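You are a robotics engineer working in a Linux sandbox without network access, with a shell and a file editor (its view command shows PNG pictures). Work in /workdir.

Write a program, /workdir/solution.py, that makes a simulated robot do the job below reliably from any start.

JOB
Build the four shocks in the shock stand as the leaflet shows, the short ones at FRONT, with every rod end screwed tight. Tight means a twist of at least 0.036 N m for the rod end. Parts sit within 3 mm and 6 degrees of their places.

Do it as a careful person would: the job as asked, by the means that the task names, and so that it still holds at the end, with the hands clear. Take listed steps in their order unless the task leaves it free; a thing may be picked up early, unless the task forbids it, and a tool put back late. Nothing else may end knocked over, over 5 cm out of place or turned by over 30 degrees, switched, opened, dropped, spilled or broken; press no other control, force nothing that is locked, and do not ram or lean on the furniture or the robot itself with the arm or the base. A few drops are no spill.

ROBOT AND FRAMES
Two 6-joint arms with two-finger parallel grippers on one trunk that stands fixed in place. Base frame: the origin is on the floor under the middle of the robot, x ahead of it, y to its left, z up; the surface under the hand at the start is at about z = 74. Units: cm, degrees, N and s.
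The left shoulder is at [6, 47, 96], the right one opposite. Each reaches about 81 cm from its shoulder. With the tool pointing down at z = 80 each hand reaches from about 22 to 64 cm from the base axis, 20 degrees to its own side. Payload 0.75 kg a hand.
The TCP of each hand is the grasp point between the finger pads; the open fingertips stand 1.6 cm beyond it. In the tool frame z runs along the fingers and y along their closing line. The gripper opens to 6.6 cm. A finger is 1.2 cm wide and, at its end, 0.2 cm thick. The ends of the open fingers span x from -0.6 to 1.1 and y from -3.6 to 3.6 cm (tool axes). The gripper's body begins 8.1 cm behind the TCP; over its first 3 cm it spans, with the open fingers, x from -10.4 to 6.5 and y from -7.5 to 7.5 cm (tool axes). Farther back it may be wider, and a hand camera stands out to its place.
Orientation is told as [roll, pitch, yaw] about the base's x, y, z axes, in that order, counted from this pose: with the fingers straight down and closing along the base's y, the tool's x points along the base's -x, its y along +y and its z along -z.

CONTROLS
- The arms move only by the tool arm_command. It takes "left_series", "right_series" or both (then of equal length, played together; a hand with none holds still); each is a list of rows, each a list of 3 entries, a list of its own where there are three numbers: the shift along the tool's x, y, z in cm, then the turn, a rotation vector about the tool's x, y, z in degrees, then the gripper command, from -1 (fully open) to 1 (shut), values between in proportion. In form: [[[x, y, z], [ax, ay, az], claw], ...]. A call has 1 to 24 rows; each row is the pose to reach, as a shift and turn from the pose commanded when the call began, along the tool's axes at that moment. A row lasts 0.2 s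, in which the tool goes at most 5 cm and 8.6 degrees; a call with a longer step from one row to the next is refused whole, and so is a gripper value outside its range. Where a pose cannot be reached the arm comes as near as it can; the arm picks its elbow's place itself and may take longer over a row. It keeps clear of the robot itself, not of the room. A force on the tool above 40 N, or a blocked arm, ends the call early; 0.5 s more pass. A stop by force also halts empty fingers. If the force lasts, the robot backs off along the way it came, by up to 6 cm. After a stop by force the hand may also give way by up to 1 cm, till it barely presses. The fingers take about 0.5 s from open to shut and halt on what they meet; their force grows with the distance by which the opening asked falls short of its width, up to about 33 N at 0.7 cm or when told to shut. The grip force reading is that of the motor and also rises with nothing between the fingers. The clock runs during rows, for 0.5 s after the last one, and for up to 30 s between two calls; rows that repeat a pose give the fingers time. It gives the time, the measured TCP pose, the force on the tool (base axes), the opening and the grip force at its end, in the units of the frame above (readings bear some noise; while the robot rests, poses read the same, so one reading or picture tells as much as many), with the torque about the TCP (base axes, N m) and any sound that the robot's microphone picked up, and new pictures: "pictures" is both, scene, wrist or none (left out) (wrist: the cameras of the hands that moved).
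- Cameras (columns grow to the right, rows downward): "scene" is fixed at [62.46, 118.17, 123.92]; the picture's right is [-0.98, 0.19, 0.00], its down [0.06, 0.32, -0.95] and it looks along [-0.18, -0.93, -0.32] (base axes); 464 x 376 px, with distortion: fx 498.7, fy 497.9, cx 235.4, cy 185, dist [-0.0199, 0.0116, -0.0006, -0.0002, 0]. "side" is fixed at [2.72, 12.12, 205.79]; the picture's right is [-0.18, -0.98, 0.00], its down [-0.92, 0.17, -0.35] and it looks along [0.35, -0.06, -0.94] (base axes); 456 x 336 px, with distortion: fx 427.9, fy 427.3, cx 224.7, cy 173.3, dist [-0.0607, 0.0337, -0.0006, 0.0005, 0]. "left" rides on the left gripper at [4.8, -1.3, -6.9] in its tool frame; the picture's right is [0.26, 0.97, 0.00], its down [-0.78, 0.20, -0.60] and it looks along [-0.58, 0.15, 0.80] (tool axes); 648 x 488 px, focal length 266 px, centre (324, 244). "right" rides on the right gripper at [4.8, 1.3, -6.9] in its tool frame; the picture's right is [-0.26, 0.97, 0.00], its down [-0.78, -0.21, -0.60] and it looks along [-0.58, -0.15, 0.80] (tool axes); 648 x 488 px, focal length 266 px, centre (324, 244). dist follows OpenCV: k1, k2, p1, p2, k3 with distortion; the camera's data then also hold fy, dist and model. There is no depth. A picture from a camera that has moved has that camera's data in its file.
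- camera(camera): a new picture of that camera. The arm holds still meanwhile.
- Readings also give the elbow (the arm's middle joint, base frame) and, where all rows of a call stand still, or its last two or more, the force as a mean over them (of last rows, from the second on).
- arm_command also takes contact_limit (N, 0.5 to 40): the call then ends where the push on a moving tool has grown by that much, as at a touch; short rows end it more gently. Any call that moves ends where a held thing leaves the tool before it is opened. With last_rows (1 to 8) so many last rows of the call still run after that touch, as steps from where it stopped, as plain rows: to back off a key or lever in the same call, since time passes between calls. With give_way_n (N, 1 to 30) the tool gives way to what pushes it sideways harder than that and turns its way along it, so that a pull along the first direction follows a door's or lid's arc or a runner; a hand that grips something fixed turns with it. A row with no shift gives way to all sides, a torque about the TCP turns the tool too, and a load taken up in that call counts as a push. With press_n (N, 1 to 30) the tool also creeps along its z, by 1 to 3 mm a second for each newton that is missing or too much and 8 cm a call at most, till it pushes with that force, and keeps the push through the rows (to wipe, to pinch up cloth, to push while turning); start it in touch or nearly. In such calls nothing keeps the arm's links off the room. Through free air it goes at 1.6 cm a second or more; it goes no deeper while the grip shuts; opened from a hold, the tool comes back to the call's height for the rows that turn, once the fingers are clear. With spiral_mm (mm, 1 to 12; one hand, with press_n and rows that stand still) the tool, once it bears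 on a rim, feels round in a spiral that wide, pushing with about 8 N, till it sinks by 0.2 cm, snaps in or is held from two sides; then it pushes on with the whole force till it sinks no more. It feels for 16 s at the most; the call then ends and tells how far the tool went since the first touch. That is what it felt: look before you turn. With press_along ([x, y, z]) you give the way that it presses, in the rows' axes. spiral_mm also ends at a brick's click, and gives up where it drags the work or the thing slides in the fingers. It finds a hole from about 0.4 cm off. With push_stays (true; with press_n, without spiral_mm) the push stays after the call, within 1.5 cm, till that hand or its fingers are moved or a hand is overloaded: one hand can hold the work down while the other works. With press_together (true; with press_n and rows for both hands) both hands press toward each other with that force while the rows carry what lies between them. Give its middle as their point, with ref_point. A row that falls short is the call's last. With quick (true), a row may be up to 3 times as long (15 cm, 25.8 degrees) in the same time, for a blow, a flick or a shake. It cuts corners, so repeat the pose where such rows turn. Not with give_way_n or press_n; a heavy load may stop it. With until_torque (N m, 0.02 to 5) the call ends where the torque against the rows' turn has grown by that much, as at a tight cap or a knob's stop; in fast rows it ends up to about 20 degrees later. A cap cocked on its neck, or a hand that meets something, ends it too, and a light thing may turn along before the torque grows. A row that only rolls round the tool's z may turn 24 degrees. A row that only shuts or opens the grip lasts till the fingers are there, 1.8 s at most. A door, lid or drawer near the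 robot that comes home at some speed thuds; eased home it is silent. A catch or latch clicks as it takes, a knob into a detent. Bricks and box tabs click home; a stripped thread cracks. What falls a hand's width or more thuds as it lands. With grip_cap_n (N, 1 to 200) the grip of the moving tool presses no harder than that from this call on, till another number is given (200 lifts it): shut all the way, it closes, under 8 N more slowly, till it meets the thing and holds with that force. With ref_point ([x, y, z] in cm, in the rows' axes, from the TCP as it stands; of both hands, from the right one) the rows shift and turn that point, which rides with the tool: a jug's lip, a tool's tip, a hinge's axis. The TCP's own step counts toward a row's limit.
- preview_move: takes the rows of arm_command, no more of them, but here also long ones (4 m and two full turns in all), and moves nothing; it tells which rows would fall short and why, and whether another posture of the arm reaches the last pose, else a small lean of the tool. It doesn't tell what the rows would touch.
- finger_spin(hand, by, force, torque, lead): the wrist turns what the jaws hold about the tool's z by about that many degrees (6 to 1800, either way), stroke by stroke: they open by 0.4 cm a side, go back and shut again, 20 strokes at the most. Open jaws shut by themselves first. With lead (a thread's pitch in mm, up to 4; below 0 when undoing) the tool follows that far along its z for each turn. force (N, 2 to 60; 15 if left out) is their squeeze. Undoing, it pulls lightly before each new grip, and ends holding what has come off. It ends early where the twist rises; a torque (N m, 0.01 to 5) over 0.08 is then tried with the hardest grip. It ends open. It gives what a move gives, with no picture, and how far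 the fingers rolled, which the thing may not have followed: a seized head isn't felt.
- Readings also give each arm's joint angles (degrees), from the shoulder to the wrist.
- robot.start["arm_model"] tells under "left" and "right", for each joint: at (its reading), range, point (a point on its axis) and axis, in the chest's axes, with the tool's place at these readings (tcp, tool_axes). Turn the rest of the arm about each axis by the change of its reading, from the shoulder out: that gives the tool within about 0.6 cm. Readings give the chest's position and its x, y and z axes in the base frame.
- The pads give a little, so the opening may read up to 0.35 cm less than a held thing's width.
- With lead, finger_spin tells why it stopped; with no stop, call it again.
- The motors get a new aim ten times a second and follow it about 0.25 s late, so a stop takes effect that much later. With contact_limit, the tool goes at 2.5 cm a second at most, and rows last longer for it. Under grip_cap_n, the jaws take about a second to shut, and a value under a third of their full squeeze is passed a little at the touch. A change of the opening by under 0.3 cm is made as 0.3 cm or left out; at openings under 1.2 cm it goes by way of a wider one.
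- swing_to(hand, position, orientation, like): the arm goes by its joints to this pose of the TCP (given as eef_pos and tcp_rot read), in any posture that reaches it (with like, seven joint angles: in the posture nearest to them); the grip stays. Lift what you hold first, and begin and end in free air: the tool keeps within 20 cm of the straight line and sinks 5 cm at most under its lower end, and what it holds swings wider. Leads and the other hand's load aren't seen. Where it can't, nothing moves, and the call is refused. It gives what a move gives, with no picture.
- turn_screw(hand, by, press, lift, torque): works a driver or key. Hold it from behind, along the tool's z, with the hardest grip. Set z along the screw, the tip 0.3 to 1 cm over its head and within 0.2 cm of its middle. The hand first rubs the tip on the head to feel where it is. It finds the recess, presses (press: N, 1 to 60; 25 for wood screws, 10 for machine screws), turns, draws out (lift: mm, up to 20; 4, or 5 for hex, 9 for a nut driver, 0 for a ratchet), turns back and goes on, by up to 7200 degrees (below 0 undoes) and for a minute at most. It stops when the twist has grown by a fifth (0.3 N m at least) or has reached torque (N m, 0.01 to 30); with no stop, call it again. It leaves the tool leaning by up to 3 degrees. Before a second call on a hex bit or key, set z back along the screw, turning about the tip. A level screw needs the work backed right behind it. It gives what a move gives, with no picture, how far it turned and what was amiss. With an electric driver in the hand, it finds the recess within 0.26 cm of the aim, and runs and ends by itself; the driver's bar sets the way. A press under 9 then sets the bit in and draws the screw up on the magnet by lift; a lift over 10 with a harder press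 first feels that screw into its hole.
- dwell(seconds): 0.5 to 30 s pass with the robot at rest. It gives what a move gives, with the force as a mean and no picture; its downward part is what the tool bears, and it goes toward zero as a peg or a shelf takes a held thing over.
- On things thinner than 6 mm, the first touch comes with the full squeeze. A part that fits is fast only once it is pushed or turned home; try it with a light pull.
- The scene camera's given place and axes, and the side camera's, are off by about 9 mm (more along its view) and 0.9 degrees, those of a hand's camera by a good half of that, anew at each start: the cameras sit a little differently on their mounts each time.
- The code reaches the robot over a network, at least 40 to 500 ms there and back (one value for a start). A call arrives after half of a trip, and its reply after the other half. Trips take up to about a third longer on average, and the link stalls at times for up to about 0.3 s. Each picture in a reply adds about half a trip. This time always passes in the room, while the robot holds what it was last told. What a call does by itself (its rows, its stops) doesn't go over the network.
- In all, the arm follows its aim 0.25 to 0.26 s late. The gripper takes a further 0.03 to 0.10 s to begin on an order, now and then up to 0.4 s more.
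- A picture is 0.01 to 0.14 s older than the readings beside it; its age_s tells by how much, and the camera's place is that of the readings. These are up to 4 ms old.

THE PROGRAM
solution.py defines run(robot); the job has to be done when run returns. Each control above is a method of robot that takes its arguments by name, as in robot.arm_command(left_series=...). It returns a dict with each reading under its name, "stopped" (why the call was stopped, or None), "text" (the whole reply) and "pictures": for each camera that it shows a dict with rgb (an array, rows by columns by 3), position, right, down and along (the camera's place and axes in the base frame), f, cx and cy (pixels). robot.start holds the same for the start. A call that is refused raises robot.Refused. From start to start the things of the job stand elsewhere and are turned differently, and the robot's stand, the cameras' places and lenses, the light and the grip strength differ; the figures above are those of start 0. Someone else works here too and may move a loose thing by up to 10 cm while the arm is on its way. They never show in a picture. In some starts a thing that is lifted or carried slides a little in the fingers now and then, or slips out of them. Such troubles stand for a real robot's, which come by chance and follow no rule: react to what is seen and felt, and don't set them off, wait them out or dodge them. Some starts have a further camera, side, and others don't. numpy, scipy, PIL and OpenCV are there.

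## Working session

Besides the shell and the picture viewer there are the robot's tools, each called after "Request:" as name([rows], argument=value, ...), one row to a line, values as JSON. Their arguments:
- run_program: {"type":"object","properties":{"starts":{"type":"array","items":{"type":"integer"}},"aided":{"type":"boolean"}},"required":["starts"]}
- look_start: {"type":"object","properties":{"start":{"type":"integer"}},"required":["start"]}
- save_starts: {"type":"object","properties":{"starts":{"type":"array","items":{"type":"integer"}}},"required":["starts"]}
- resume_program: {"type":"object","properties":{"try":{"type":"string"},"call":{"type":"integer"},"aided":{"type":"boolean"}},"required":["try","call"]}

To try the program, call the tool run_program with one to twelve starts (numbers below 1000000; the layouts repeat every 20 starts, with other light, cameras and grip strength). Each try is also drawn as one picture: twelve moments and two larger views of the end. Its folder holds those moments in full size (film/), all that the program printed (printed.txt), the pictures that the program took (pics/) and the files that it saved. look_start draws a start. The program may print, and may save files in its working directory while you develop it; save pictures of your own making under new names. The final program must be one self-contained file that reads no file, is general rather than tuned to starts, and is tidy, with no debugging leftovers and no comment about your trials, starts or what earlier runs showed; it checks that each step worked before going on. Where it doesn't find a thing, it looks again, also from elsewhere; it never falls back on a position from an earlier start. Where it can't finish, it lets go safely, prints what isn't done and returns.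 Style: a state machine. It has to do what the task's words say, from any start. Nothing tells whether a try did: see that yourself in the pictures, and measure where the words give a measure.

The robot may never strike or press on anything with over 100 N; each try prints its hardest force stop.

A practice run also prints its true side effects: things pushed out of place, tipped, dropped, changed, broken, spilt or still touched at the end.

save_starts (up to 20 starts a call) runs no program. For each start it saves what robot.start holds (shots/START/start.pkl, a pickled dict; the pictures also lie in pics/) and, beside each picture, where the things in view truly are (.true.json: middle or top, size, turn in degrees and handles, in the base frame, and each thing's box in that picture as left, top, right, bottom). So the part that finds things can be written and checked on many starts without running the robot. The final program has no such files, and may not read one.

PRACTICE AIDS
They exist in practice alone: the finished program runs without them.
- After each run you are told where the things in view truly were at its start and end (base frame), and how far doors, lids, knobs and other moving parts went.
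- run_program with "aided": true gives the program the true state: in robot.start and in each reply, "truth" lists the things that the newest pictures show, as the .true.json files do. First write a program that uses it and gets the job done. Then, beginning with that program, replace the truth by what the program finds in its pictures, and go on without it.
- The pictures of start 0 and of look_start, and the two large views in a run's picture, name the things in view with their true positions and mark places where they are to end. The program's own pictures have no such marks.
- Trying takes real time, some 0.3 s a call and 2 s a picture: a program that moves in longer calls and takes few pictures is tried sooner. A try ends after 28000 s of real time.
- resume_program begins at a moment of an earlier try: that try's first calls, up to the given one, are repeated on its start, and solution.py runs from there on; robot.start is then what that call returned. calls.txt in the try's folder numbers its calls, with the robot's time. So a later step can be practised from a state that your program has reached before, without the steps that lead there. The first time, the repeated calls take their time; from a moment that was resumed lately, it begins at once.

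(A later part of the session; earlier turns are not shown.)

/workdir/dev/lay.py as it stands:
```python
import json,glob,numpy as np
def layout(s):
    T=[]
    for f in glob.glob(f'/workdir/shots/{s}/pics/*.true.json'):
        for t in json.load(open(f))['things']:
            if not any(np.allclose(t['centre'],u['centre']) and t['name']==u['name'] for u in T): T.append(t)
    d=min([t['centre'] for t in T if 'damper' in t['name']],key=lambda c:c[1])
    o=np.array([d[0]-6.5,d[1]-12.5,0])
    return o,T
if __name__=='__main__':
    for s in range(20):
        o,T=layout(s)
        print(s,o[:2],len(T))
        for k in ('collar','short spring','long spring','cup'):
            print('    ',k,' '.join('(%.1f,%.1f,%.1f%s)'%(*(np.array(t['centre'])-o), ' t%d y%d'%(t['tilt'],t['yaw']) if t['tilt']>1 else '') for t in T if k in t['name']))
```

```bash
cd /workdir && cat src/40_parts.py src/50_world.py
```

```text
# ---------------------------------------------------------------------------------------------------------------------
# The parts, and their poses from their outlines in pictures
# ---------------------------------------------------------------------------------------------------------------------

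# How much a colour looks like each paint; it drops by more than 1 from a part to what lies behind it.
PAINTS = {
    "red": lambda r, g, b: np.clip(np.minimum(r - g, r - 2 * g + b), 0, 70) / 14,
    "blue": lambda r, g, b: np.minimum(b - 1.15 * np.maximum(r, g), 60) / 12,
    "yellow": lambda r, g, b: np.minimum(g - 1.25 * b, 70) / 11,
    "white": lambda r, g, b: (b - 1.5 * np.clip(r - b - 10, 0, 50)) / 16,
    "black": lambda r, g, b: -np.minimum(np.maximum(np.maximum(r, g), b), 130) / 14,
}
# A patch of paint rises by so much over its surroundings within so many pixels, or it reaches a sure level.
PATCHES = {"red": (2.0, 81, 9.0), "blue": (1.8, 9, 1.5), "yellow": (1.8, 9, 4.0), "white": (3.0, 81, 99.0),
           "black": (4.0, 81, -3.0)}
# How far a pose may be off in x, y, z and in its turn about them.
RESTING = np.array([0.5, 0.5, 0.005, 0.1, 0.1, 20.0])
LEANING = np.array([0.3, 0.3, 0.2, 8.0, 8.0, 20.0])
IN_HOLE = np.array([0.1, 0.1, 0.02, 2.0, 2.0, 0.1])
ON_SEAT = np.array([0.1, 0.1, 0.3, 1.5, 1.5, 5.0])
IN_HAND = np.array([0.3, 0.2, 0.3, 1.0, 3.0, 1.0])


def eye(z, radius, thickness):
    """A ring eye that stands in a part's xz plane."""
    return lathe([(-thickness / 2, radius), (thickness / 2, radius)])[:, [0, 2, 1]] + [0, 0, z]


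class Kind:
    """A part's shape about its z axis, from its foot up, as convex pieces with their paints."""

    def __init__(self, name, paint, pieces, bulk, pitch=0.0):
        self.name, self.paint, self.pieces, self.bulk, self.pitch = name, paint, pieces, bulk, pitch
        self.points = lathe([(z, radius) for low, high, radius in bulk for z in (low, high)], 12)
        self.height = self.points[:, 2].max()
        self.middle = UP * self.height / 2
        self.solids = Solids([prism(*section) for section in bulk])
        self.radius = max(radius for _, _, radius in bulk)


def damper(name, paint, shoulder, tip):
    return Kind(name, paint, [(eye(0.63, 0.58, 0.6), "black"), (lathe([(1.3, 1.19), (2.3, 1.19)]), paint),
                              (lathe([(2.3, 0.98), (shoulder - 0.55, 0.98), (shoulder, 0.6)]), paint),
                              (lathe([(shoulder, 0.19), (tip, 0.19)], 12), None)],
                [(0, 1.3, 0.65), (1.3, 2.3, 1.19), (2.3, shoulder, 0.98), (shoulder, tip, 0.2)])


def spring(name, paint, length):
    return Kind(name, paint, [(lathe([(0, 1.28), (length, 1.28)]), paint)], [(0, length, 1.28)], pitch=0.85)


SHORT_DAMPER, LONG_DAMPER = damper("short damper", None, 6.65, 10.35), damper("long damper", "yellow", 7.8, 11.9)
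COLLAR = Kind("collar", "red", [(lathe([(0, 1.45), (0.8, 1.45)]), "red")], [(0, 0.8, 1.45)])
SHORT_SPRING, LONG_SPRING = spring("short spring", "blue", 6.0), spring("long spring", "yellow", 7.6)
CUP = Kind("cup", "white", [(lathe([(0, 1.0), (0.4, 1.35), (0.9, 1.35)]), "white")], [(0, 0.4, 1.0), (0.4, 0.9, 1.35)])
ROD_END = Kind("rod end", "black", [(lathe([(0, 0.55), (1.0, 0.55)]), "black"), (eye(2.0, 0.6, 0.62), "black"),
                                    (box((-0.35, -0.31, 1.0), (0.35, 0.31, 2.0)), "black")], [(0, 2.6, 0.6)])
DAMPERS, SPRINGS = (SHORT_DAMPER, LONG_DAMPER), (SHORT_SPRING, LONG_SPRING)
KINDS = DAMPERS + (COLLAR,) + SPRINGS + (CUP, ROD_END)


class Part:
    """A part of some kind at a pose in the bench frame."""

    def __init__(self, kind, pose, spread=RESTING):
        self.kind, self.pose, self.spread = kind, pose, spread
        self.support, self.failures = 0.0, 0

    def doubt(self):
        """A cost of choosing this part next."""
        return 25.0 * max(0.0, 1.0 - self.support) + 3.0 * self.failures

    def middle(self):
        return self.pose.out_of(self.kind.middle)

    def tilt(self):
        return between(self.pose.R[:, 2], UP)

    def solids(self):
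        return self.kind.solids.placed(self.pose)

    def silhouette(self, view):
        return cv2.convexHull(view.project(self.pose.out_of(self.kind.points)).astype(np.float32))

    def outline(self, view):
        """Points of the part on its outline in a picture, with their outward normals there and their piece."""
        found, hulls = [], []
        for n, (points, _) in enumerate(self.kind.pieces):
            if self.kind is CUP and self.tilt() < 15:
                # Of a level cup only the bright face has a sharp outline.
                points = points[points[:, 2] > 0.8]
            uv = view.project(self.pose.out_of(points))
            order = cv2.convexHull(uv.astype(np.float32), returnPoints=False)[:, 0]
            order = np.r_[order, order[0]]
            sides = np.diff(uv[order], axis=0)
            length = norm(sides, axis=1) + 1e-9
            normals = sides[:, ::-1] * [1, -1] / length[:, None]
            hulls.append((normals, (normals * uv[order[1:]]).sum(1)))
            run = np.r_[0, length.cumsum()]
            at = np.arange(0, run[-1], max(1.5, run[-1] / 70))
            k = np.searchsorted(run, at, "right") - 1
            t = ((at - run[k]) / length[k])[:, None]
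            found.append(np.c_[points[order[k]] * (1 - t) + points[order[k + 1]] * t, normals[k], np.full(len(k), n)])
        e = np.vstack(found)
        uv = view.project(self.pose.out_of(e[:, :3]))
        outer = np.all([((uv @ N.T - d).max(1) > 1.0) | (e[:, 5] == n) for n, (N, d) in enumerate(hulls)], 0)
        return e[outer, :3], e[outer, 3:5], e[outer, 5].astype(int)

    def _grain(self, view):
        """By how many pixels the outline may differ from the true one."""
        return max(1.0, (0.11 if self.kind.pitch else 0.06) * view.f / max(view.depth(self.middle()), 5.0))

    def _match(self, view, cover, reach):
        """Outline points with the edges found for them, how many were sought, and the share of the outline in view."""
        local, normal, piece = self.outline(view)
        reach = np.ceil(reach * self._grain(view))
        P = self.pose.out_of(local)
        seen = view.shows(P) & ~cover.hide(P, view.camera.p, 0.05).any(0)
        local, normal, piece, uv = local[seen], normal[seen], piece[seen], view.project(P[seen])
        found = np.zeros(len(uv), bool)
        for n in np.unique(piece):
            k, paint = piece == n, PAINTS.get(self.kind.pieces[n][1])
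            if self.kind.pitch:
                half = np.ceil(0.55 * self.kind.pitch * view.f / view.depth(self.middle()))
                colours = view.profiles(uv[k], normal[k], reach, np.arange(-half, half + 1))
                profile = np.take_along_axis(colours, paint(*colours.T).T.argmax(0)[None, ..., None], 0)[0]
            else:
                profile = view.profiles(uv[k], normal[k], reach, (-1, 0, 1)).mean(0)
            level = paint(*profile.T).T if paint else None
            strength = level[:, :-4] - level[:, 4:] if paint else norm(profile[:, :-4] - profile[:, 4:], axis=2) / 12
            offset, found[k] = strongest_edges(profile, strength, reach)
            uv[k] += offset[:, None] * normal[k]
        return local[found], uv[found], normal[found], len(found), seen.mean()

    def in_picture(self, view):
        middle = self.middle()
        return view.depth(middle) > 3 and (np.abs(view.project(middle) - view.centre) < view.centre + 40).all()

    def agreement(self, view, cover):
        """The share of the outline that is in view, and the share of that on which the picture has its edge."""
        if not self.in_picture(view):
            return 0.0, 0.0
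        local, uv, normal, sought, seen = self._match(view, cover, 2)
        r = ((view.project(self.pose.out_of(local)) - uv) * normal).sum(1)
        return seen * min(1.0, sought / 15), float((1 / (1 + (r / 1.15 / self._grain(view)) ** 4)).sum() / max(sought, 1))

    def borne_out(self, views, cover):
        """The share of its outline in some pictures on which they have an edge."""
        seen, share = np.array([self.agreement(view, cover) for view in views]).T
        return seen @ share / (seen.sum() + 0.1)

    def fit(self, views, cover, heading=0.0, reaches=(6, 3, 2)):
        """Move the pose to where the outline lies on the pictures' edges. The spread counts from the heading."""
        frame = np.kron(np.eye(2), rot_z(heading))
        expected, stiffness = self.pose, frame * self.spread ** -2.0 @ frame.T
        for reach in reaches:
            matches = [(view, *self._match(view, cover, reach)) for view in views if self.in_picture(view)]
            matches = [m[:4] for m in matches if len(m[1]) > max(4, 0.35 * m[4])]
            for width in reach / np.array([1.5, 2.0, 2.5]):
                H, g = stiffness.copy(), stiffness @ self.pose.minus(expected)
                for view, local, uv, normal in matches:
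                    P = self.pose.out_of(local)
                    r = ((view.project(P) - uv) * normal).sum(1) / self._grain(view)
                    pull = view.pull(P, normal, view.camera) / self._grain(view)
                    J = np.c_[pull, np.radians(np.cross(P - self.pose.p, pull))]
                    w = 1 / (1 + (r / width) ** 2) ** 2 / max(width, 1.0) ** 2
                    H += (J.T * w) @ J
                    g += (J.T * w) @ r
                self.pose = self.pose.nudged(-np.linalg.solve(H, g))


def eye_misfits(part, view, spins):
    """For each spin of a damper about its axis, how little a picture looks like its black eye with the bright bush."""
    half = int(view.f / view.depth(part.pose.p)) + 2
    corner = np.rint(view.project(part.pose.out_of(0.63 * UP))).astype(int) - half
    level = view.sample(corner + np.stack(np.meshgrid(*[np.arange(2 * half)] * 2), -1)).max(2)

    def drawn(spin, *shapes):
        canvas, pose = np.full((8 * half, 8 * half), 255, np.uint8), part.pose @ Pose(0 * UP, rot_z(spin))
        for points, shade in shapes:
            pixels = (view.project(pose.out_of(points)) - corner + 0.375) * 32
            cv2.fillConvexPoly(canvas, cv2.convexHull(pixels.astype(np.int32)), shade, shift=3)
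        return cv2.GaussianBlur(cv2.resize(canvas, level.shape, interpolation=cv2.INTER_AREA) / 255, (0, 0), 0.6)

    near = drawn(0, (lathe([(-0.1, 0.6), (0.2, 0.8), (1.3, 0.8)]), 0)) < 0.5
    near &= drawn(0, (lathe([(1.25, 1.25), (2.3, 1.25)]), 0)) > 0.95
    if near.sum() < 20:
        return np.zeros(len(spins))
    bright, misfits = np.clip((level - np.percentile(level[near], 12)) / 45, 0, 1), []
    for spin in spins:
        face = [0, 0.3 * np.sign((part.pose.into(view.camera.p) @ rot_z(spin))[1]), 0]
        model = drawn(spin, (eye(0.63, 0.52, 0.57), 0), (eye(0.63, 0.33, 0.04) + face, 255), (eye(0.63, 0.2, 0.04) + face, 100))
        misfits.append(((np.minimum(1.5 * model, 1) - bright)[near] ** 2).mean())
    return np.array(misfits) / (min(misfits) + 0.05)


def attitudes(kind):
    """The ways in which a part may rest, each with its spread."""
    if kind in (COLLAR, CUP):
        return [(np.eye(3), RESTING)] + [(rot_z(yaw) @ rot_y(tilt), LEANING) for yaw in range(0, 360, 45) for tilt in (28, 55)]
    standing = range(0, 180, 30) if kind is ROD_END else [0] if kind in SPRINGS else []
    lying = range(0, 180 if kind in SPRINGS else 360, 12)
    return [(rot_z(yaw), RESTING) for yaw in standing] + [(rot_z(yaw) @ rot_y(90) @ rot_z(90), RESTING) for yaw in lying]


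def overlap(a, b):
    """The share of two convex outlines' joint area that they have in common."""
    shared = cv2.intersectConvexConvex(a, b)[0]
    return shared / (cv2.contourArea(a) + cv2.contourArea(b) - shared + 1e-6)


def blobs(view, paint, known):
    """Convex outlines of the patches of a paint that the mask of known things does not account for."""
    colours = cv2.GaussianBlur(view.rgb * view.gain, (0, 0), 0.7)
    level, (least, width, sure) = PAINTS[paint](*cv2.split(colours)), PATCHES[paint]
    rise = cv2.morphologyEx(level, cv2.MORPH_TOPHAT, np.ones((width, width), np.uint8))
    mask = (((rise > least) | (level > sure)) & ~known).astype(np.uint8)
    if width < 20:
        mask = cv2.morphologyEx(mask, cv2.MORPH_CLOSE, np.ones((width, width)))
    outlines = cv2.findContours(mask, cv2.RETR_EXTERNAL, cv2.CHAIN_APPROX_SIMPLE)[0]
    hulls = [cv2.convexHull(outline).astype(np.float32) for outline in outlines]
    return sorted((hull for hull in hulls if 40 < cv2.contourArea(hull) < 30000), key=cv2.contourArea)[-25:]


def guesses(kind, view, hull):
    """The few resting poses, upright and other, in which a part would cover about the same patch of the picture."""
    moments, upright, other = cv2.moments(hull), [], []
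    centre = np.array([moments["m10"], moments["m01"]]) / moments["m00"]
    ground = view.at_height(centre, BOARD[1, 2] + kind.radius)
    size = kind.radius * (kind.height + kind.radius) * 2 * (view.f / view.depth(ground)) ** 2
    if view.depth(ground) > 45 or np.abs(ground[:2]).max() > 60 or not 0.2 < moments["m00"] / size < 5:
        return []
    for R, spread in attitudes(kind):
        drop = ((kind.middle - kind.points) @ R[2]).max()
        for level in (TABLE_Z, BOARD[1, 2]):
            middle = view.at_height(centre, level + drop)
            inside = np.minimum(middle - BOARD[0], BOARD[1] - middle)[:2].min()
            if (level == TABLE_Z and abs(inside) < 2.5) if spread is LEANING else (inside < 0.3) == (level == TABLE_Z) or abs(inside) < 0.6:
                part = Part(kind, Pose(middle - R @ kind.middle, R), spread)
                (upright if R[2, 2] > 0.99 else other).append((overlap(part.silhouette(view), hull), part))
    return [part for group in (upright, other) for share, part in sorted(group, key=lambda g: -g[0])[:2] if share > 0.45]


# ---------------------------------------------------------------------------------------------------------------------
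# What is where
# ---------------------------------------------------------------------------------------------------------------------

FLOOR = Solids([box(*BOARD), box((-90, -120, 70), (90, 120, TABLE_Z)), box((-90, -90, 70), (90, WALL_Y, 150))])
LEAFLET_WIDTH, LEAFLET_HEIGHT, LEAFLET_SLANT = 44.0, 23.0, 11.0


def tent(foot, low, high):
    """The standing leaflet, whose foot runs along the y axis of a pose."""
    section = ((0, 0), (LEAFLET_SLANT, LEAFLET_HEIGHT), (2.4 * LEAFLET_SLANT, 0))
    return Solids([foot.out_of([[x, y, z] for x, z in section for y in (low, high)])])


class World:
    """The loose parts, the mounted ones and the leaflet, kept up to date from the pictures."""

    def __init__(self):
        self.loose, self.mounted, self.views = [], [], []
        self.leaflet = tent(Pose([13, 0, TABLE_Z], np.eye(3)), -40, 40)

    def parts(self, *but):
        return sum((part.solids() for part in self.loose + self.mounted if part not in but), Solids())

    def cover(self, *but):
        return STAND + self.parts(*but)

    def views_of(self, part, most=7):
        """The newest picture that has the part in it, and the nearest of the others."""
        middle = part.middle()
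        views = [view for view in self.views if view.depth(middle) < 45 and view.shows(middle[None])[0]]
        return views[-1:] + sorted(views[:-1], key=lambda view: norm(view.camera.p - middle))[:most - 1]

    def take_in_survey(self, views):
        self.views, self.loose = views, []
        self._find_leaflet()
        for hole in RACK_HOLES:
            self.search_rack(hole)
        for view in views:
            self.search(view)
        for part in list(self.loose):
            votes = np.array([part.agreement(view, self.cover(part)) for view in self.views_of(part)] + [(0.5, 0.4)])
            if np.average(votes[:, 1], weights=votes[:, 0]) < 0.45:
                self.loose.remove(part)

    def take_in(self, view):
        """Follow or drop the loose parts that a new picture should show, and add those that are new."""
        self.views.append(view)
        del self.views[24:-16]
        for part in [part for part in self.loose if part.in_picture(view) and view.depth(part.middle()) < 32]:
            cover = self.cover(part)
            seen, share = part.agreement(view, cover)
            if seen > 0.5 and share < 0.6:
                moved = Part(part.kind, part.pose, part.spread)
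                moved.fit([view], cover)
                share = moved.agreement(view, cover)[1]
                if share > 0.6:
                    part.pose = moved.pose
                elif share < (0.35 if part.kind.paint else 0.2) and seen > 0.6:
                    self.loose.remove(part)
        self.search(view)
        for hole in RACK_HOLES:
            if self.cover().gap((hole + 4 * UP)[None]) > 0 and view.shows((hole + 4 * UP)[None])[0]:
                self.search_rack(hole, [view])

    def examine(self, part, view):
        """Fit a part to a close picture and to the older ones that agree. Returns whether it is there."""
        cover = self.cover(part)
        views = [view] + [old for old in self.views_of(part, 4) if old is not view and part.agreement(old, cover)[1] > 0.6]
        spins = range(0, 180, 30) if part.kind is ROD_END else [0]
        trials = [Part(part.kind, Pose(part.pose.p, part.pose.R @ rot_z(spin)), part.spread) for spin in spins]
        for trial in trials:
            trial.fit(views, cover)
        part.pose = max(trials, key=lambda trial: trial.borne_out([view] * 2 + views, cover)).pose
        seen, share = part.agreement(view, cover)
        return seen > 0.15 and share > (0.5 if part.kind.paint else 0.3)

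    def search(self, view):
        """Try every patch of paint that is not well explained as a part; of rivals the better supported one stays."""
        verdicts = [(part, *part.agreement(view, self.cover(part))) for part in self.loose if part.kind not in DAMPERS]
        unsure = [part for part, seen, share in verdicts if seen > 0.3 and share < 0.75]
        known = view.fingers | view.mask_of(self.cover(*unsure), 0.15)
        for kind in KINDS[2:]:
            for hull in blobs(view, kind.paint, known):
                rivals = [part for part in unsure if part.kind.paint == kind.paint and part in self.loose
                          and overlap(part.silhouette(view), hull) > 0.3]
                cover = self.cover(*rivals)
                found = [part for part in guesses(kind, view, hull) if self._bears_out(part, view, cover)]
                if found:
                    best = max(found, key=lambda part: part.support)
                    if all(self.weigh(part, cover) < best.support for part in rivals):
                        self.loose = [part for part in self.loose if part not in rivals] + [best]

    def _bears_out(self, part, view, cover):
        if self.leaflet.hide(part.middle()[None], view.camera.p, -0.3).any():
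            return False
        part.fit([view], cover)
        seen, share = part.agreement(view, cover)
        if seen < 0.45 or share < 0.5 or cover.gap(part.middle()[None]) < 0 or self.weigh(part, cover) < 0.35:
            return False
        return part.agreement(view, cover)[1] > 0.6 and (part.spread is RESTING or part.tilt() > 15)

    def weigh(self, part, cover, views=None):
        """Fit a part to its pictures; its support is about the number of those that bear it out."""
        views = views or self.views_of(part)
        part.fit(views, cover)
        votes = [seen * max(0.0, share - 0.4) / 0.6 for seen, share in (part.agreement(view, cover) for view in views)]
        part.support = sum(votes) * (1.0 if part.tilt() < 5 else 0.85)
        return part.support

    def search_rack(self, hole, views=None):
        found = [Part(kind, Pose(hole, rot_z(90)), IN_HOLE) for kind in DAMPERS]
        best = max(found, key=lambda part: self.weigh(part, self.cover(), views) * (1.5 if part.kind.paint else 1.0))
        if best.support > (0.25 if views else 0.5):
            self.loose.append(best)

    def _find_leaflet(self):
        """Its foot is the line on the table behind which every picture is brighter."""
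        xs, ys = np.arange(10.5, 32, 0.25), np.arange(-45.0, 45.0)
        grid = np.stack(np.meshgrid(xs, ys, [TABLE_Z]), -1)[:, :, 0]
        votes, count = np.zeros(grid.shape[:2]), np.zeros(grid.shape[:2])
        for view in self.views:
            seen = (view.shows(grid.reshape(-1, 3)) & (view.depth(grid).ravel() < 50)).reshape(count.shape)
            level = np.log(view.sample(view.project(grid))[..., 0] + 10)
            both = seen[:, 2:] & seen[:, :-2]
            votes[:, 1:-1] += both * np.clip((level[:, 2:] - level[:, :-2] - 0.08) / 0.12, 0, 1)
            count[:, 1:-1] += both
        step = np.pad(votes / np.maximum(count, 1.5), ((0, 0), (1, 1)))
        lines = [(x, yaw) for x in xs for yaw in np.arange(-30, 30.1, 1.0)]
        columns = np.array([(x - xs[0] - ys * np.tan(np.radians(yaw))) / 0.25 + 1.5 for x, yaw in lines])
        along = step[np.arange(len(ys)), np.clip(columns, 0, len(xs) + 1).astype(int)]
        runs = cv2.blur(along ** 2, (int(LEAFLET_WIDTH) - 3, 1), borderType=cv2.BORDER_CONSTANT)
        best, middle = np.unravel_index(runs.argmax(), runs.shape)
        foot = ys[(along[best] > 0.5) & (np.abs(ys - ys[middle]) < LEAFLET_WIDTH / 2 + 2)]
        if len(foot) > 10:
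            x, yaw = lines[best]
            low, high = min(foot[0] - 1, foot[-1] - LEAFLET_WIDTH), max(foot[-1] + 1, foot[0] + LEAFLET_WIDTH)
            self.leaflet = tent(Pose([x - 0.15, 0, TABLE_Z], rot_z(yaw)), low, high)
```

```bash
cd /workdir && cat src/60_plan.py; cat dev/job.py; cat dev/off.py; cat dev/ed.py; cat build.py
```

```text
# ---------------------------------------------------------------------------------------------------------------------
# Planning: grips, ways to a seat, paths, and where the other hand watches from
# ---------------------------------------------------------------------------------------------------------------------

DAMPER_FOOT, COLLAR_FOOT, SPRING_FOOT = 76.0, 78.3, 79.1
LEAST_ROOM = 0.3
SWING_OPENING = 2.4
ANY_SPIN = range(0, 360, 15)
NO_WAY = 100.0


class Seat:
    """Where a part is to stand upright. The heights are those of its foot: seated, the lowest and highest at which it
    may be let go, where the fit begins to guide it, and clear of everything. Yaws, if given, are the only ones."""

    def __init__(self, kind, xy, seated, lowest, highest, entry, clear, yaws=None, name=None):
        self.kind, self.xy, self.yaws, self.name = kind, np.array(xy), yaws, name
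        self.seated, self.entry, self.clear = seated, entry, clear
        self.play = 0.15 if kind in SPRINGS + (COLLAR,) or name is None and kind not in DAMPERS else 0.06
        self.push = 0.5 if kind in DAMPERS + (ROD_END,) else 0.05
        self.levels = np.linspace(lowest, highest, int((highest - lowest) / 0.6) + 2) if highest > lowest else [lowest]

    def at(self, z, yaw=0.0):
        return Pose(np.r_[self.xy, z], rot_z(yaw))


def leaflet_steps():
    """The seats of the stand, step by step: dampers, collars, springs, cups, rod ends."""
    columns = []
    for n, y in enumerate(SOCKET_Y):
        damper, spring = (SHORT_DAMPER, SHORT_SPRING) if y > 0 else (LONG_DAMPER, LONG_SPRING)
        shoulder, tip = DAMPER_FOOT + damper.bulk[2][1], DAMPER_FOOT + damper.height
        cup = SPRING_FOOT + spring.height - CUP.bulk[0][1]
        heights = ((damper, DAMPER_FOOT, DAMPER_FOOT, DAMPER_FOOT, BLOCK[1, 2], RING_Z + 1.3, (-90, 90)),
                   (COLLAR, COLLAR_FOOT, COLLAR_FOOT + 0.3, shoulder - 1.1, shoulder, tip + 1.2, None),
                   (spring, SPRING_FOOT, SPRING_FOOT + 0.3, shoulder - 1.1, shoulder, tip + 1.2, None),
                   (CUP, cup, cup + 0.5, cup + 0.5, tip, tip + 1.2, None),
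                   (ROD_END, tip - 0.7, tip - 0.35, tip - 0.35, tip, tip + 1.2, None))
        columns.append([Seat(kind, (0.0, y), *rest, "the %s of shock %d" % (kind.name, n + 1)) for kind, *rest in heights])
    return [list(step) for step in zip(*columns)]


class Grip:
    """The tool's pose in a part's frame. The pads' lowest corner is at the height tip, and the part's axis passes
    through the middle of as much of the pads as lies within rise above that, but at most past behind their ends."""

    def __init__(self, lean, tip, rise, width, spins=ANY_SPIN, cost=0.0, past=1.1):
        R = tool_axes(0, lean)
        pad = PAD @ R.T
        section = pad[pad[:, 2] <= pad[:, 2].min() + rise, 0]
        middle = max((section.min() + section.max()) / 2, pad[:, 0].max() - past)
        self.tool = Pose([-middle, 0, tip - pad[:, 2].min()], R)
        self.tip, self.width, self.spins = tip, width, spins
        self.cost = cost + abs(lean - 10) / 30 + 0.5 * (lean < 0)


@lru_cache(None)
def grips(kind):
    if kind in DAMPERS:
        holds = [(kind.height - 2.0, 1.1, 0.38), (kind.height - 1.3, 0.8, 0.38, ANY_SPIN, 1.5, 0.9)]
    elif kind in SPRINGS:
        holds = [(kind.height - 2.5, 1.2, 2.56), (kind.height - 1.8, 0.9, 2.56, ANY_SPIN, 0.8)]
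    elif kind is ROD_END:
        holds = [(1.25, 0.75, 0.62, (0, 180)), (1.3, 0.6, 1.2, (90, 270), 3.0, 0.45)]
    else:
        holds = [(0.15, 0.35, 2.9) if kind is COLLAR else (0.2, 0.45, 2.7)]
    return sorted((Grip(lean, *hold) for hold in holds for lean in range(-60, 61, 5)), key=lambda grip: grip.cost)


def backed_off(pose):
    """From here a hand sees what it is about to take, or has just let go."""
    return pose.shifted(4.0 * UP - 3.5 * pose.R[:, 2])


def heading_of(pose):
    return bearing(pose.R[:, 1]) - 90.0


class Route:
    """One part's way to a seat: the hand, its grip, and its pose and opening for taking the part."""

    def __init__(self, part, seat, cost=NO_WAY, hand=None, grip=None, pose=None, opening=None):
        self.cost, self.hand, self.part, self.seat = cost, hand, part, seat
        self.grip, self.pose, self.opening = grip, pose, opening
        self.misfits = 0.0


class Planner:
    """Plans for the world as it is when the planner is made."""

    def __init__(self, world, hands):
        self.world, self.hands = world, hands
        self.picks, self.places = {}, {}

    @lru_cache(32)
    def obstacles(self, *but):
        return self.world.cover(*but) + self.world.leaflet

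    @staticmethod
    def room(hand, pose, opening, obstacles, floor=0.25, loaded=False):
        """How near a gripper comes to the obstacles; it may come nearer to the floor by the given amount."""
        points = hand.gripper.points(opening)
        if loaded and hand.load:
            points = np.vstack([points, hand.held.out_of(hand.load.kind.solids.points)])
        points = pose.out_of(points)
        return min(obstacles.gap(points), hand.gripper.solids(opening).gap(pose.into(obstacles.points)),
                   FLOOR.gap(points) + floor)

    @staticmethod
    def strain(hand, *poses):
        """A cost of reaching the poses."""
        slack = 8.0
        for pose in poses:
            slack = min(slack, hand.slack(pose))
            if slack < 0:
                return NO_WAY
        return (8 - slack) / 4 + abs(wrap(heading_of(poses[0]) - hand.azimuth(poses[0].p))) / 60

    def pick(self, hand, part, grip, heading=None):
        """The best pose and opening for a grip on a part, with their cost. A heading, if given, is preferred."""
        R = part.pose.R
        if grip.spins is ANY_SPIN:
            level = bearing((R.T @ UP)[:2]) if part.tilt() > 5 else -bearing(R[:, 0])
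            R = R @ rot_z(level)
        options = []
        for spin in grip.spins:
            pose = Pose(part.pose.p, R @ rot_z(spin)) @ grip.tool
            if abs(pose.R[2, 1]) < 0.17 and pose.R[2, 2] < -0.45:
                off = 0.0 if heading is None else abs(wrap(heading_of(pose) - heading)) / 15
                options.append((self.strain(hand, pose, backed_off(pose)) + off + 3 * abs(pose.R[2, 1]), pose))
        best = NO_WAY, None, None
        for cost, pose in sorted(options, key=lambda option: option[0]):
            for extra, spare in ((0.0, 1.6), (1.0, 1.0)):
                if cost + extra >= best[0]:
                    break
                opening, obstacles = round(grip.width + spare, 1), self.obstacles(part)
                room = self.room(hand, pose, opening, obstacles, floor=0.25)
                if room > LEAST_ROOM and self.room(hand, backed_off(pose), opening, obstacles) > 2 * LEAST_ROOM \
                        and hand.gripper.body.gap(pose.into(part.solids().points)) > 2 * LEAST_ROOM:
                    tight = max(0.0, 1.0 - self.room(hand, pose, opening, obstacles, floor=1.0))
                    best = min(best, (cost + extra + 3 * tight, pose, opening), key=lambda option: option[0])
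        return best

    def place(self, hand, part, held, width, seat, yaws=None):
        """The best yaw and level at which to let a held part go, with their cost."""
        tool, opening, obstacles = held.inverse(), round(width + 1.0, 1), self.obstacles(part)
        ahead = hand.azimuth(np.r_[seat.xy, 0]) - heading_of(tool)
        options = [(self.strain(hand, seat.at(seat.clear, yaw) @ tool, seat.at(seat.levels[0], yaw) @ tool), yaw)
                   for yaw in yaws or ahead + np.array(ANY_SPIN)]
        best = NO_WAY, None, None
        for cost, yaw in sorted(options):
            for level in seat.levels:
                fall = cost + 0.4 * (level - seat.levels[0])
                if fall >= best[0]:
                    break
                pose = seat.at(level, yaw) @ tool
                if self.room(hand, pose, opening, obstacles) > LEAST_ROOM:
                    tight = max(0.0, 0.9 - self.room(hand, pose, opening, obstacles, floor=1.0))
                    best = min(best, (fall + 3 * tight, yaw, level), key=lambda option: option[0])
        return best

    def _place_cost(self, hand, part, grip, seat):
        held = grip.tool.inverse()
        if not seat.yaws:
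            return self.place(hand, part, held, grip.width, seat)[0]
        # How a damper's eye is turned shows only after it is lifted, so the hand needs leeway to turn it.
        ahead = hand.azimuth(np.r_[seat.xy, 0])
        costs = [self.place(hand, part, held, grip.width, seat, [ahead + off])[0] for off in (0, -25, 25)]
        return costs[0] + min(4.0, max(costs) - costs[0])

    def route(self, part, seat, hands=None):
        """The cheapest way to take a part and put it on a seat with one grip."""
        best = Route(part, seat)
        for grip, hand in product(grips(part.kind), hands or self.hands):
            if grip.cost >= best.cost:
                break
            if (hand, grip, seat) not in self.places:
                self.places[hand, grip, seat] = self._place_cost(hand, part, grip, seat)
            cost = grip.cost + self.places[hand, grip, seat]
            if cost < best.cost:
                twist = wrap(bearing(part.pose.R[:, 0]) - 90, 180)
                heading = round(hand.azimuth(np.r_[seat.xy, 0]) + twist, -1) if seat.yaws and part.tilt() < 15 else None
                if (hand, grip, part, heading) not in self.picks:
                    self.picks[hand, grip, part, heading] = self.pick(hand, part, grip, heading)
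                more, pose, opening = self.picks[hand, grip, part, heading]
                if cost + more < best.cost:
                    best = Route(part, seat, cost + more, hand, grip, pose, opening)
        return best

    def rests(self, part):
        """Free places where a part can be stood for a while: the rack for a damper, else the board."""
        kind, others = part.kind, self.world.cover(part)
        if kind in DAMPERS:
            top = RACK[1, 2]
            return [Seat(kind, hole[:2], hole[2], hole[2], hole[2], top, top + 1.5) for hole in RACK_HOLES
                    if others.gap((hole + 4 * UP)[None]) > 0.5]
        z = BOARD[1, 2]
        return [Seat(kind, (x, y), z, z + 0.03, z + 0.03, z + 0.3, z + 2.5) for x in (-8.2, -13.0, 7.0, 0.0)
                for y in np.arange(-24.0, 25.0, 4.0) if others.gap(np.array([[x, y, z + 0.5]])) > 3.2]

    def supposing(self, part, seat):
        """A planner for when the part stands on the seat, and the part as it is there."""
        world, moved = copy(self.world), Part(part.kind, seat.at(seat.seated, heading_of(part.pose)))
        world.loose, world.mounted = [other for other in world.loose if other is not part], world.mounted + [moved]
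        return Planner(world, self.hands), moved

    def relay(self, part, seat):
        """The first leg of the cheapest way to a seat by way of a rest, or None."""
        ways = []
        for rest in sorted(self.rests(part), key=lambda rest: norm(rest.xy - seat.xy) + norm(rest.xy - part.pose.p[:2])):
            first = self.route(part, rest)
            if first.hand:
                planner, moved = self.supposing(part, rest)
                second = planner.route(moved, seat)
                ways += [(first.cost + second.cost, first)] if second.hand else []
            if len(ways) == 4:
                break
        return min(ways, key=lambda way: way[0])[1] if ways else None

    def _pairs(self, seats):
        """The routes that together fill the seats best, the easiest first. Some may lack a hand."""
        parts = [part for part in self.world.loose if part.kind in [seat.kind for seat in seats]]
        routes = {(part, seat): self.route(part, seat) for part in parts for seat in seats if part.kind is seat.kind}
        costs = np.array([[min(routes[part, seat].cost, 20 + norm(part.pose.p[:2] - seat.xy) / 10) + part.doubt()
                           if (part, seat) in routes else NO_WAY for seat in seats] for part in parts])
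        pairs = sorted(zip(*linear_sum_assignment(costs.reshape(-1, len(seats)))), key=lambda pair: costs[pair])
        return [routes[parts[i], seats[j]] for i, j in pairs if costs[i, j] < NO_WAY]

    def _in_good_order(self, seats):
        """A standing damper may bar the way to the next socket. Returns how few seats need stay empty, and the first
        route toward that."""
        best = len(seats), None
        for route in self._pairs(seats) if seats else []:
            if route.hand and best[0]:
                rest = [seat for seat in seats if seat is not route.seat]
                empty = self.supposing(route.part, route.seat)[0]._in_good_order(rest)[0]
                best = (empty, route) if empty < best[0] else best
        return best

    def next_route(self, seats):
        """What to do next toward filling the seats, or None."""
        route = self._in_good_order(seats)[1] if seats[0].kind in DAMPERS else None
        for pair in [] if route else self._pairs(seats):
            route = route or (pair if pair.hand else self.relay(pair.part, pair.seat))
        return route

    def path(self, hand, goal, other, opening=0.0):
        """Joint angles that take a hand to a pose over all that stands in the way, or None."""
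        start, obstacles = hand.pose(), self.obstacles(hand.load) + other
        opening = round(max(opening, hand.opening, (1 - hand.claw) * FULL_OPENING / 2), 1)
        ends = [(end, self.room(hand, end, opening, obstacles, 0.0, True)) for end in (start, goal)]

        def surplus(q):
            pose = hand.calibration.tool(q)
            need = min([2.0] + [room - 0.15 + 0.3 * norm(pose.minus(end) * [1, 1, 0, 0.15, 0.15, 0.15]) for end, room in ends])
            return self.room(hand, pose, opening, obstacles, 0.0, True) - need

        best, most = None, -0.8
        for back, height in product((0, 6), (0, 83, 86, 89, 92, 95, 99, 104, 110)):
            if 0 < height < min(start.p[2], goal.p[2]):
                continue
            rise, fall = (self._way_up(hand, end, back * (not hand.load), height) for end in (start, goal))
            if any(q is None for q in rise + fall):
                continue
            path = rise[1:] + rise[1:][-1:] + hand.joint_path(rise[-1], fall[-1]) + (fall[::-1] if len(fall) > 1 else [])
            least = min(surplus(q) for a, b in zip([hand.q] + path, path) for q in ((a + b) / 2, b))
            if least >= 0:
                return path
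            if least > most:
                best, most = path, least
        return best

    def _way_up(self, hand, pose, back, height):
        """Joint angles from a pose back along the fingers, then up to a height."""
        poses = [pose]
        if back and pose.p[2] < 95:
            poses += pose.line_to(pose.shifted(-back * pose.R[:, 2]), 2.2)
        if poses[-1].p[2] < height - 0.5:
            poses += poses[-1].line_to(self.raised(hand, poses[-1], height), 2.2)
        return [hand.calibration.joints(pose) for pose in poses]

    @staticmethod
    def raised(hand, pose, height):
        """The pose lifted to a height, and drawn in toward the shoulder as far as reach demands."""
        inward = -rot_z(hand.azimuth(pose.p))[:, 0]
        lifted = [pose.shifted((height - pose.p[2]) * UP + k * inward) for k in range(12)]
        return next((up for up in lifted if hand.slack(up) > -3), pose)

    def watch(self, hand, worker, low):
        """A hand's path to where it sees the foot of the worker's load from the side, and stays clear of the worker
        down to the pose low. The path is empty if the present pose is nearly as good, and None if there is none."""
        pose, part = worker.pose(), worker.load
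        points = (pose @ worker.held).out_of(part.kind.points[part.kind.points[:, 2] < 1.4])
        target, body = points.mean(0), worker.gripper.solids(round(worker.opening + 1.0, 1))
        busy, obstacles = body.placed(pose) + body.placed(low), self.obstacles(part)
        own_ray, wanted = target - worker.calibration.camera(worker.q).p, 18 if part.kind in DAMPERS else 33
        options = [(-0.8, hand.pose())]
        for distance, off, rise in product((16, 19, 22, 26, 31, 36), (0, -15, 15, -30, 30, -50, 50), (-8, 0, 12)):
            R = tool_axes(hand.azimuth(target) + off, 75 - wanted - rise)
            options.append((abs(off) / 60, hand.looking(target, R, distance, 135)))
        ranked = []
        for cost, option in options:
            camera = option @ hand.calibration.lens()
            ray, (x, y, z) = target - camera.p, camera.into(target)
            if z > 10 and abs(x / z) < 0.6 and -0.7 < y / z < -0.25 and hand.slack(option) > -1:
                hidden = (body.placed(pose) + obstacles).hide(points, camera.p, 0.1).any(0).mean()
                ranked.append((cost + norm(ray) / 6 + abs(between(ray, -UP) - 90 + wanted) / 10 + 4 * hidden
                               + max(0.0, abs(between(ray, own_ray) - 90) - 25) / 8, option))
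        for _, option in sorted(ranked, key=lambda option: option[0]):
            if self.room(hand, option, FULL_OPENING, obstacles, 0.0) > 1.5 \
                    and self.room(hand, option, FULL_OPENING, busy, 50.0) > 3.0:
                path = [] if option is options[0][1] else self.path(hand, option, worker.solids(), FULL_OPENING)
                if path is not None:
                    return path
        return None

    def strokes(self, part, seat):
        """The hand, grip and range of headings (from, to) with which to screw a rod end down, or None."""
        best, cheapest, obstacles = None, NO_WAY, self.obstacles(part)
        for hand, lean in product(self.hands, range(0, 56, 5)):
            grip, ahead = Grip(lean, 0.45, 0.55, 1.0), hand.azimuth(part.pose.p)

            def free(off):
                pose = seat.at(seat.seated, ahead + off) @ grip.tool
                return hand.slack(pose.shifted(2 * UP)) > 0 and self.room(hand, pose, SWING_OPENING, obstacles) > 0.35

            ends = [next((off - way * 5 for off in range(0, way * 101, way * 5) if not free(off)), way * 100)
                    for way in (1, -1)]
            span = ends[0] - ends[1]
            stroke = span // 60 * 60
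            cost = lean / 20 + 270 / max(stroke, 1)
            if stroke > 0 and cost < cheapest:
                middle = ahead + (ends[0] + ends[1]) / 2
                best, cheapest = (hand, grip, middle + stroke / 2, middle - stroke / 2), cost
        return best
# ---- dev wrappers for the job ----
STOP_AFTER = globals().get('STOP_AFTER', 99); RESUME = globals().get('RESUME')
MOST_SETBACKS = globals().get('SETBACKS', 6)
def print(*a, **k):
    import builtins
    builtins.print(*a, **k) if k or not str(a[0]).startswith('Not done') else builtins.print(str(a[0])[:90])
def _wrap(cls, name, after):
    f = getattr(cls, name)
    def g(self, *a, **k):
        r = f(self, *a, **k); after(self, r, *a, **k); return r
    g.__name__ = name; setattr(cls, name, g)
def _fj(h, r, path, **k):
    t = h.calibration.tool(path[-1]); rp = h.reply
    say('   move', h.side[0], len(path), 'to', t.p, 'miss', h.pose().minus(t)[:3], 'dq', h.q - path[-1], 'F', rp[h.side + '_contact_force'], 'T', rp[h.side + '_torque'], 'op', h.opening, rp[h.side + '_finger_force'], rp.get('sound') or '')
    pickle.dump((BOT.n, h.side, path, h.q), open('moves.pkl', 'ab'))
_wrap(Hand, 'follow_joints', _fj)
_wrap(Hand, 'set_opening', lambda h, r, o: say('   opening', h.side[0], o, '->', h.opening, h.reply[h.side + '_finger_force'], h.reply.get('sound') or ''))
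_wrap(Hand, 'settle', lambda h, r, goal, point, **k: say('   settled', h.side[0], h.pose().out_of(point) - goal.out_of(point), h.pose().minus(goal)[3:]))
def _truth(job, near, r=3.5):
    T = BOT.truth or []; o = ORIGIN
    if o is None: return ''
    return ['%s %s y%s t%s' % (t['name'], np.array(t['centre']) - o, t.get('yaw'), t.get('tilt')) for t in T if norm((np.array(t['centre']) - o - near)[:2]) < r]
ORIGIN = None
VIEWS = []
def _look(job, v, hand):
    VIEWS.append(v); say('   look', hand.side[0], v.located, v.quality[0], '%.2f' % v.quality[1], v.camera.minus(hand.calibration.camera(v.q)))
_wrap(Job, 'look', _look)
def _ml(job, r, hand, views):
    p = Part(hand.load.kind, hand.pose() @ hand.held); nominal = job.route.grip.tool.inverse(); c = job.world.cover()
    say('   load', r, 'mid', p.middle(), 'yaw %.0f tilt %.1f' % (bearing(p.pose.R[:, 0]), p.tilt()), 'slid', hand.held.p - nominal.p, 'agree', np.array([p.agreement(v, c) for v in views]).ravel(), _truth(job, p.middle(), 1.5))
    checkpoint((p, views, c), 'load')
_wrap(Job, '_measure_load', _ml)
def _ex(w, r, part, view):
    say('   examine', r, part.kind.name, part.middle(), 'yaw %.0f tilt %.1f' % (bearing(part.pose.R[:, 0]), part.tilt()), np.array(part.agreement(view, w.cover(part))), _truth(None, part.middle(), 1.5))
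    checkpoint((part, [view], w.cover(part)), 'examine')
_wrap(World, 'examine', _ex)
_wrap(Job, 'setback', lambda j, r, reason: say('SETBACK', reason))
def _state(name):
    f = getattr(Job, name)
    def g(job):
        global ORIGIN
        say('==', name); t0 = time.process_time()
        if name in ('choose', 'tighten', 'insert', 'carry', 'pick', 'recover'): checkpoint((job, ORIGIN), name + '_')
        if name == 'choose' and (len(job.filled) >= STOP_AFTER): return job.finish
        r = f(job)
        if name == 'survey':
            for p in job.world.loose: say('   ', p.kind.name, p.middle(), 'tilt %.0f sup %.1f' % (p.tilt(), p.support))
            say('   leaflet', job.world.leaflet.corners[0][:2, :2].ravel())
        if name == 'choose' and r == job.approach:
            x = job.route; say('ROUTE', x.hand.side, x.part.kind.name, x.part.middle(), '->', x.seat.xy, x.seat.name, 'cost %.1f lean %.0f' % (x.cost, np.degrees(np.arctan2(-x.grip.tool.R[2, 0], -x.grip.tool.R[2, 2]))), 'cpu %.1f' % (time.process_time() - t0))
        if name == 'check':
            b = job.best; say('CHECK', b.kind.name, b.pose.p - job.route.seat.at(job.route.seat.seated).p, 'tilt %.1f sup %.2f' % (b.tilt(), b.support), 'tries', job.tries, _truth(job, b.middle(), 1.5))
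            checkpoint((b, VIEWS[-2:], job.world.cover(job.route.part)), 'check')
        if name == 'tighten': say('TIGHT turns %.2f' % (job.turned / 360))
        return r
    g.__name__ = name; setattr(Job, name, g)
for _n in 'find_stand survey choose search approach pick carry insert release check put_aside lose tighten recover finish'.split(): _state(_n)
def experiment(robot):
    global ORIGIN
    if RESUME:
        job, ORIGIN = restore(RESUME); job.run(getattr(job, RESUME.split('_', 2)[-1].split('_')[-2] if False else os.path.basename(RESUME)[5:-5]))
        return
    d = [t['centre'] for t in BOT.truth or [] if 'damper' in t['name']]
    if len(d) == 4: d = min(d, key=lambda c: c[1]); ORIGIN = np.array([d[0] - 6.5, d[1] - 12.5, 0])
    job = Job(robot); job.run(job.find_stand)
import sys,glob,pickle,time,os; sys.path.insert(0,'/workdir/dev')
from rd import readlog
exec(''.join(open(f).read() for f in sorted(glob.glob('/workdir/src/[0-9]*.py'))))
np.set_printoptions(precision=2,suppress=True,linewidth=200)
class Rb: pass
def start_of(s):
    rb=Rb(); rb.start=pickle.load(open(f'/workdir/shots/{s%20}/start.pkl','rb')); return rb
def loadviews(d):
    out=[]; f=open(d+'/views.pkl','rb')
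    while True:
        try: out.append(pickle.load(f))
        except EOFError: return out
def img(d,n,side): return cv2.imread('%s/p/%04d_%s.png'%(d,n,side))[:,:,::-1].copy()
def proj(cam,P):
    X=cam.into(P); return X[...,:2]/np.maximum(X[...,2:],.3)*265.9+[323.5,243.5]
class Zoom:
    def __init__(s,im,box,k,gamma=.6):
        s.b,s.k=np.array(box),k
        z=cv2.resize(im[box[1]:box[3],box[0]:box[2]].astype(np.uint8),None,fx=k,fy=k,interpolation=cv2.INTER_CUBIC); s.im=np.ascontiguousarray((255*(z/255.)**gamma).astype(np.uint8))
    def xy(s,uv): return np.rint(np.clip(((np.asarray(uv)+.5-s.b[:2])*s.k-.5)*8,-1e6,1e6)).astype(np.int32)
    def dots(s,uv,c=(0,255,0),r=1):
        for p in s.xy(uv).reshape(-1,2): cv2.circle(s.im,tuple(map(int,p)),int(r*8),c,-1,cv2.LINE_AA,3)
    def hull(s,uv,c=(0,255,0)): cv2.polylines(s.im,[cv2.convexHull(s.xy(uv))],True,c,1,cv2.LINE_AA,3)
    def line(s,uv,c=(0,255,0),closed=False): cv2.polylines(s.im,[s.xy(uv)],closed,c,1,cv2.LINE_AA,3)
    def text(s,t): cv2.putText(s.im,t,(3,12),0,.42,(255,255,0),1,cv2.LINE_AA)
def sheet(ims,cols,out='/workdir/v/m.png'):
    ims=[getattr(i,'im',i) for i in ims]; h=max(i.shape[0] for i in ims); w=max(i.shape[1] for i in ims)
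    W=np.zeros((h*((len(ims)+cols-1)//cols),w*cols,3),np.uint8)
    for k,i in enumerate(ims): W[k//cols*h:k//cols*h+i.shape[0],k%cols*w:k%cols*w+i.shape[1]]=i
    cv2.imwrite(out,W[:,:,::-1])
exec(open('/workdir/dev/log.py').read())
from lay import layout
def ck(d,name=''):
    return restore(sorted(glob.glob(f'/workdir/runs/{d}/ck/*{name}*'))[-1])
def draw(view,part,cover,half=45,k=3,reach=2):
    c=view.project(part.middle()); c=np.clip(np.rint(c).astype(int),half,view.size-half)
    z=Zoom(np.clip(view.rgb*view.gain,0,255),(c[0]-half,c[1]-half,c[0]+half,c[1]+half),k,.8)
    local,n,pc=part.outline(view); z.dots(view.project(part.pose.out_of(local)),(255,0,255),.7)
    local,uv,n,sought,seen=part._match(view,cover,reach)
    if len(uv): z.dots(uv,(0,255,0),.9)
    z.text('%.2f %.2f'%part.agreement(view,cover)); return z
def truth_part(s,name,i):
    o,T=layout(s%20); t=[t for t in T if name in t['name']][i]; kind=[k for k in KINDS if k.name in t['name']][0]
    R=rot_z(t['yaw']+(90 if t['tilt']>80 else 0))@rot_y(t['tilt']); return Part(kind,Pose(np.array(t['centre'])-o-R@kind.middle,R))
def sub(f,a,b,n=1):
    f=f if f.startswith('/') else '/workdir/'+([x for x in __import__('glob').glob('src/%s*'%f,root_dir='/workdir')] or [f])[0]
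    s=open(f).read(); c=s.count(a); assert c>=1,(f,a); assert n==0 or c==1,(f,a,c); open(f,'w').write(s.replace(a,b))
#!/usr/bin/env python3
"""build.py            -> final solution.py (src only)
   build.py dev/x.py.. -> src + dev/log.py + the given files"""
import sys, glob
files = sorted(glob.glob('/workdir/src/[0-9]*.py'))
extra = [a for a in sys.argv[1:] if a.endswith('.py')]
sets = [a for a in sys.argv[1:] if '=' in a]
text = ''.join(open(f).read() for f in files)
if len(sys.argv) > 1:
    text += '\n\n' + open('/workdir/dev/log.py').read() + '\n' + '\n'.join(sets) + '\n' + ''.join('\n' + open(f).read() for f in extra)
compile(text, 'solution.py', 'exec')
open('/workdir/solution.py', 'w').write(text)
print(len(text.splitlines()), 'lines')
```

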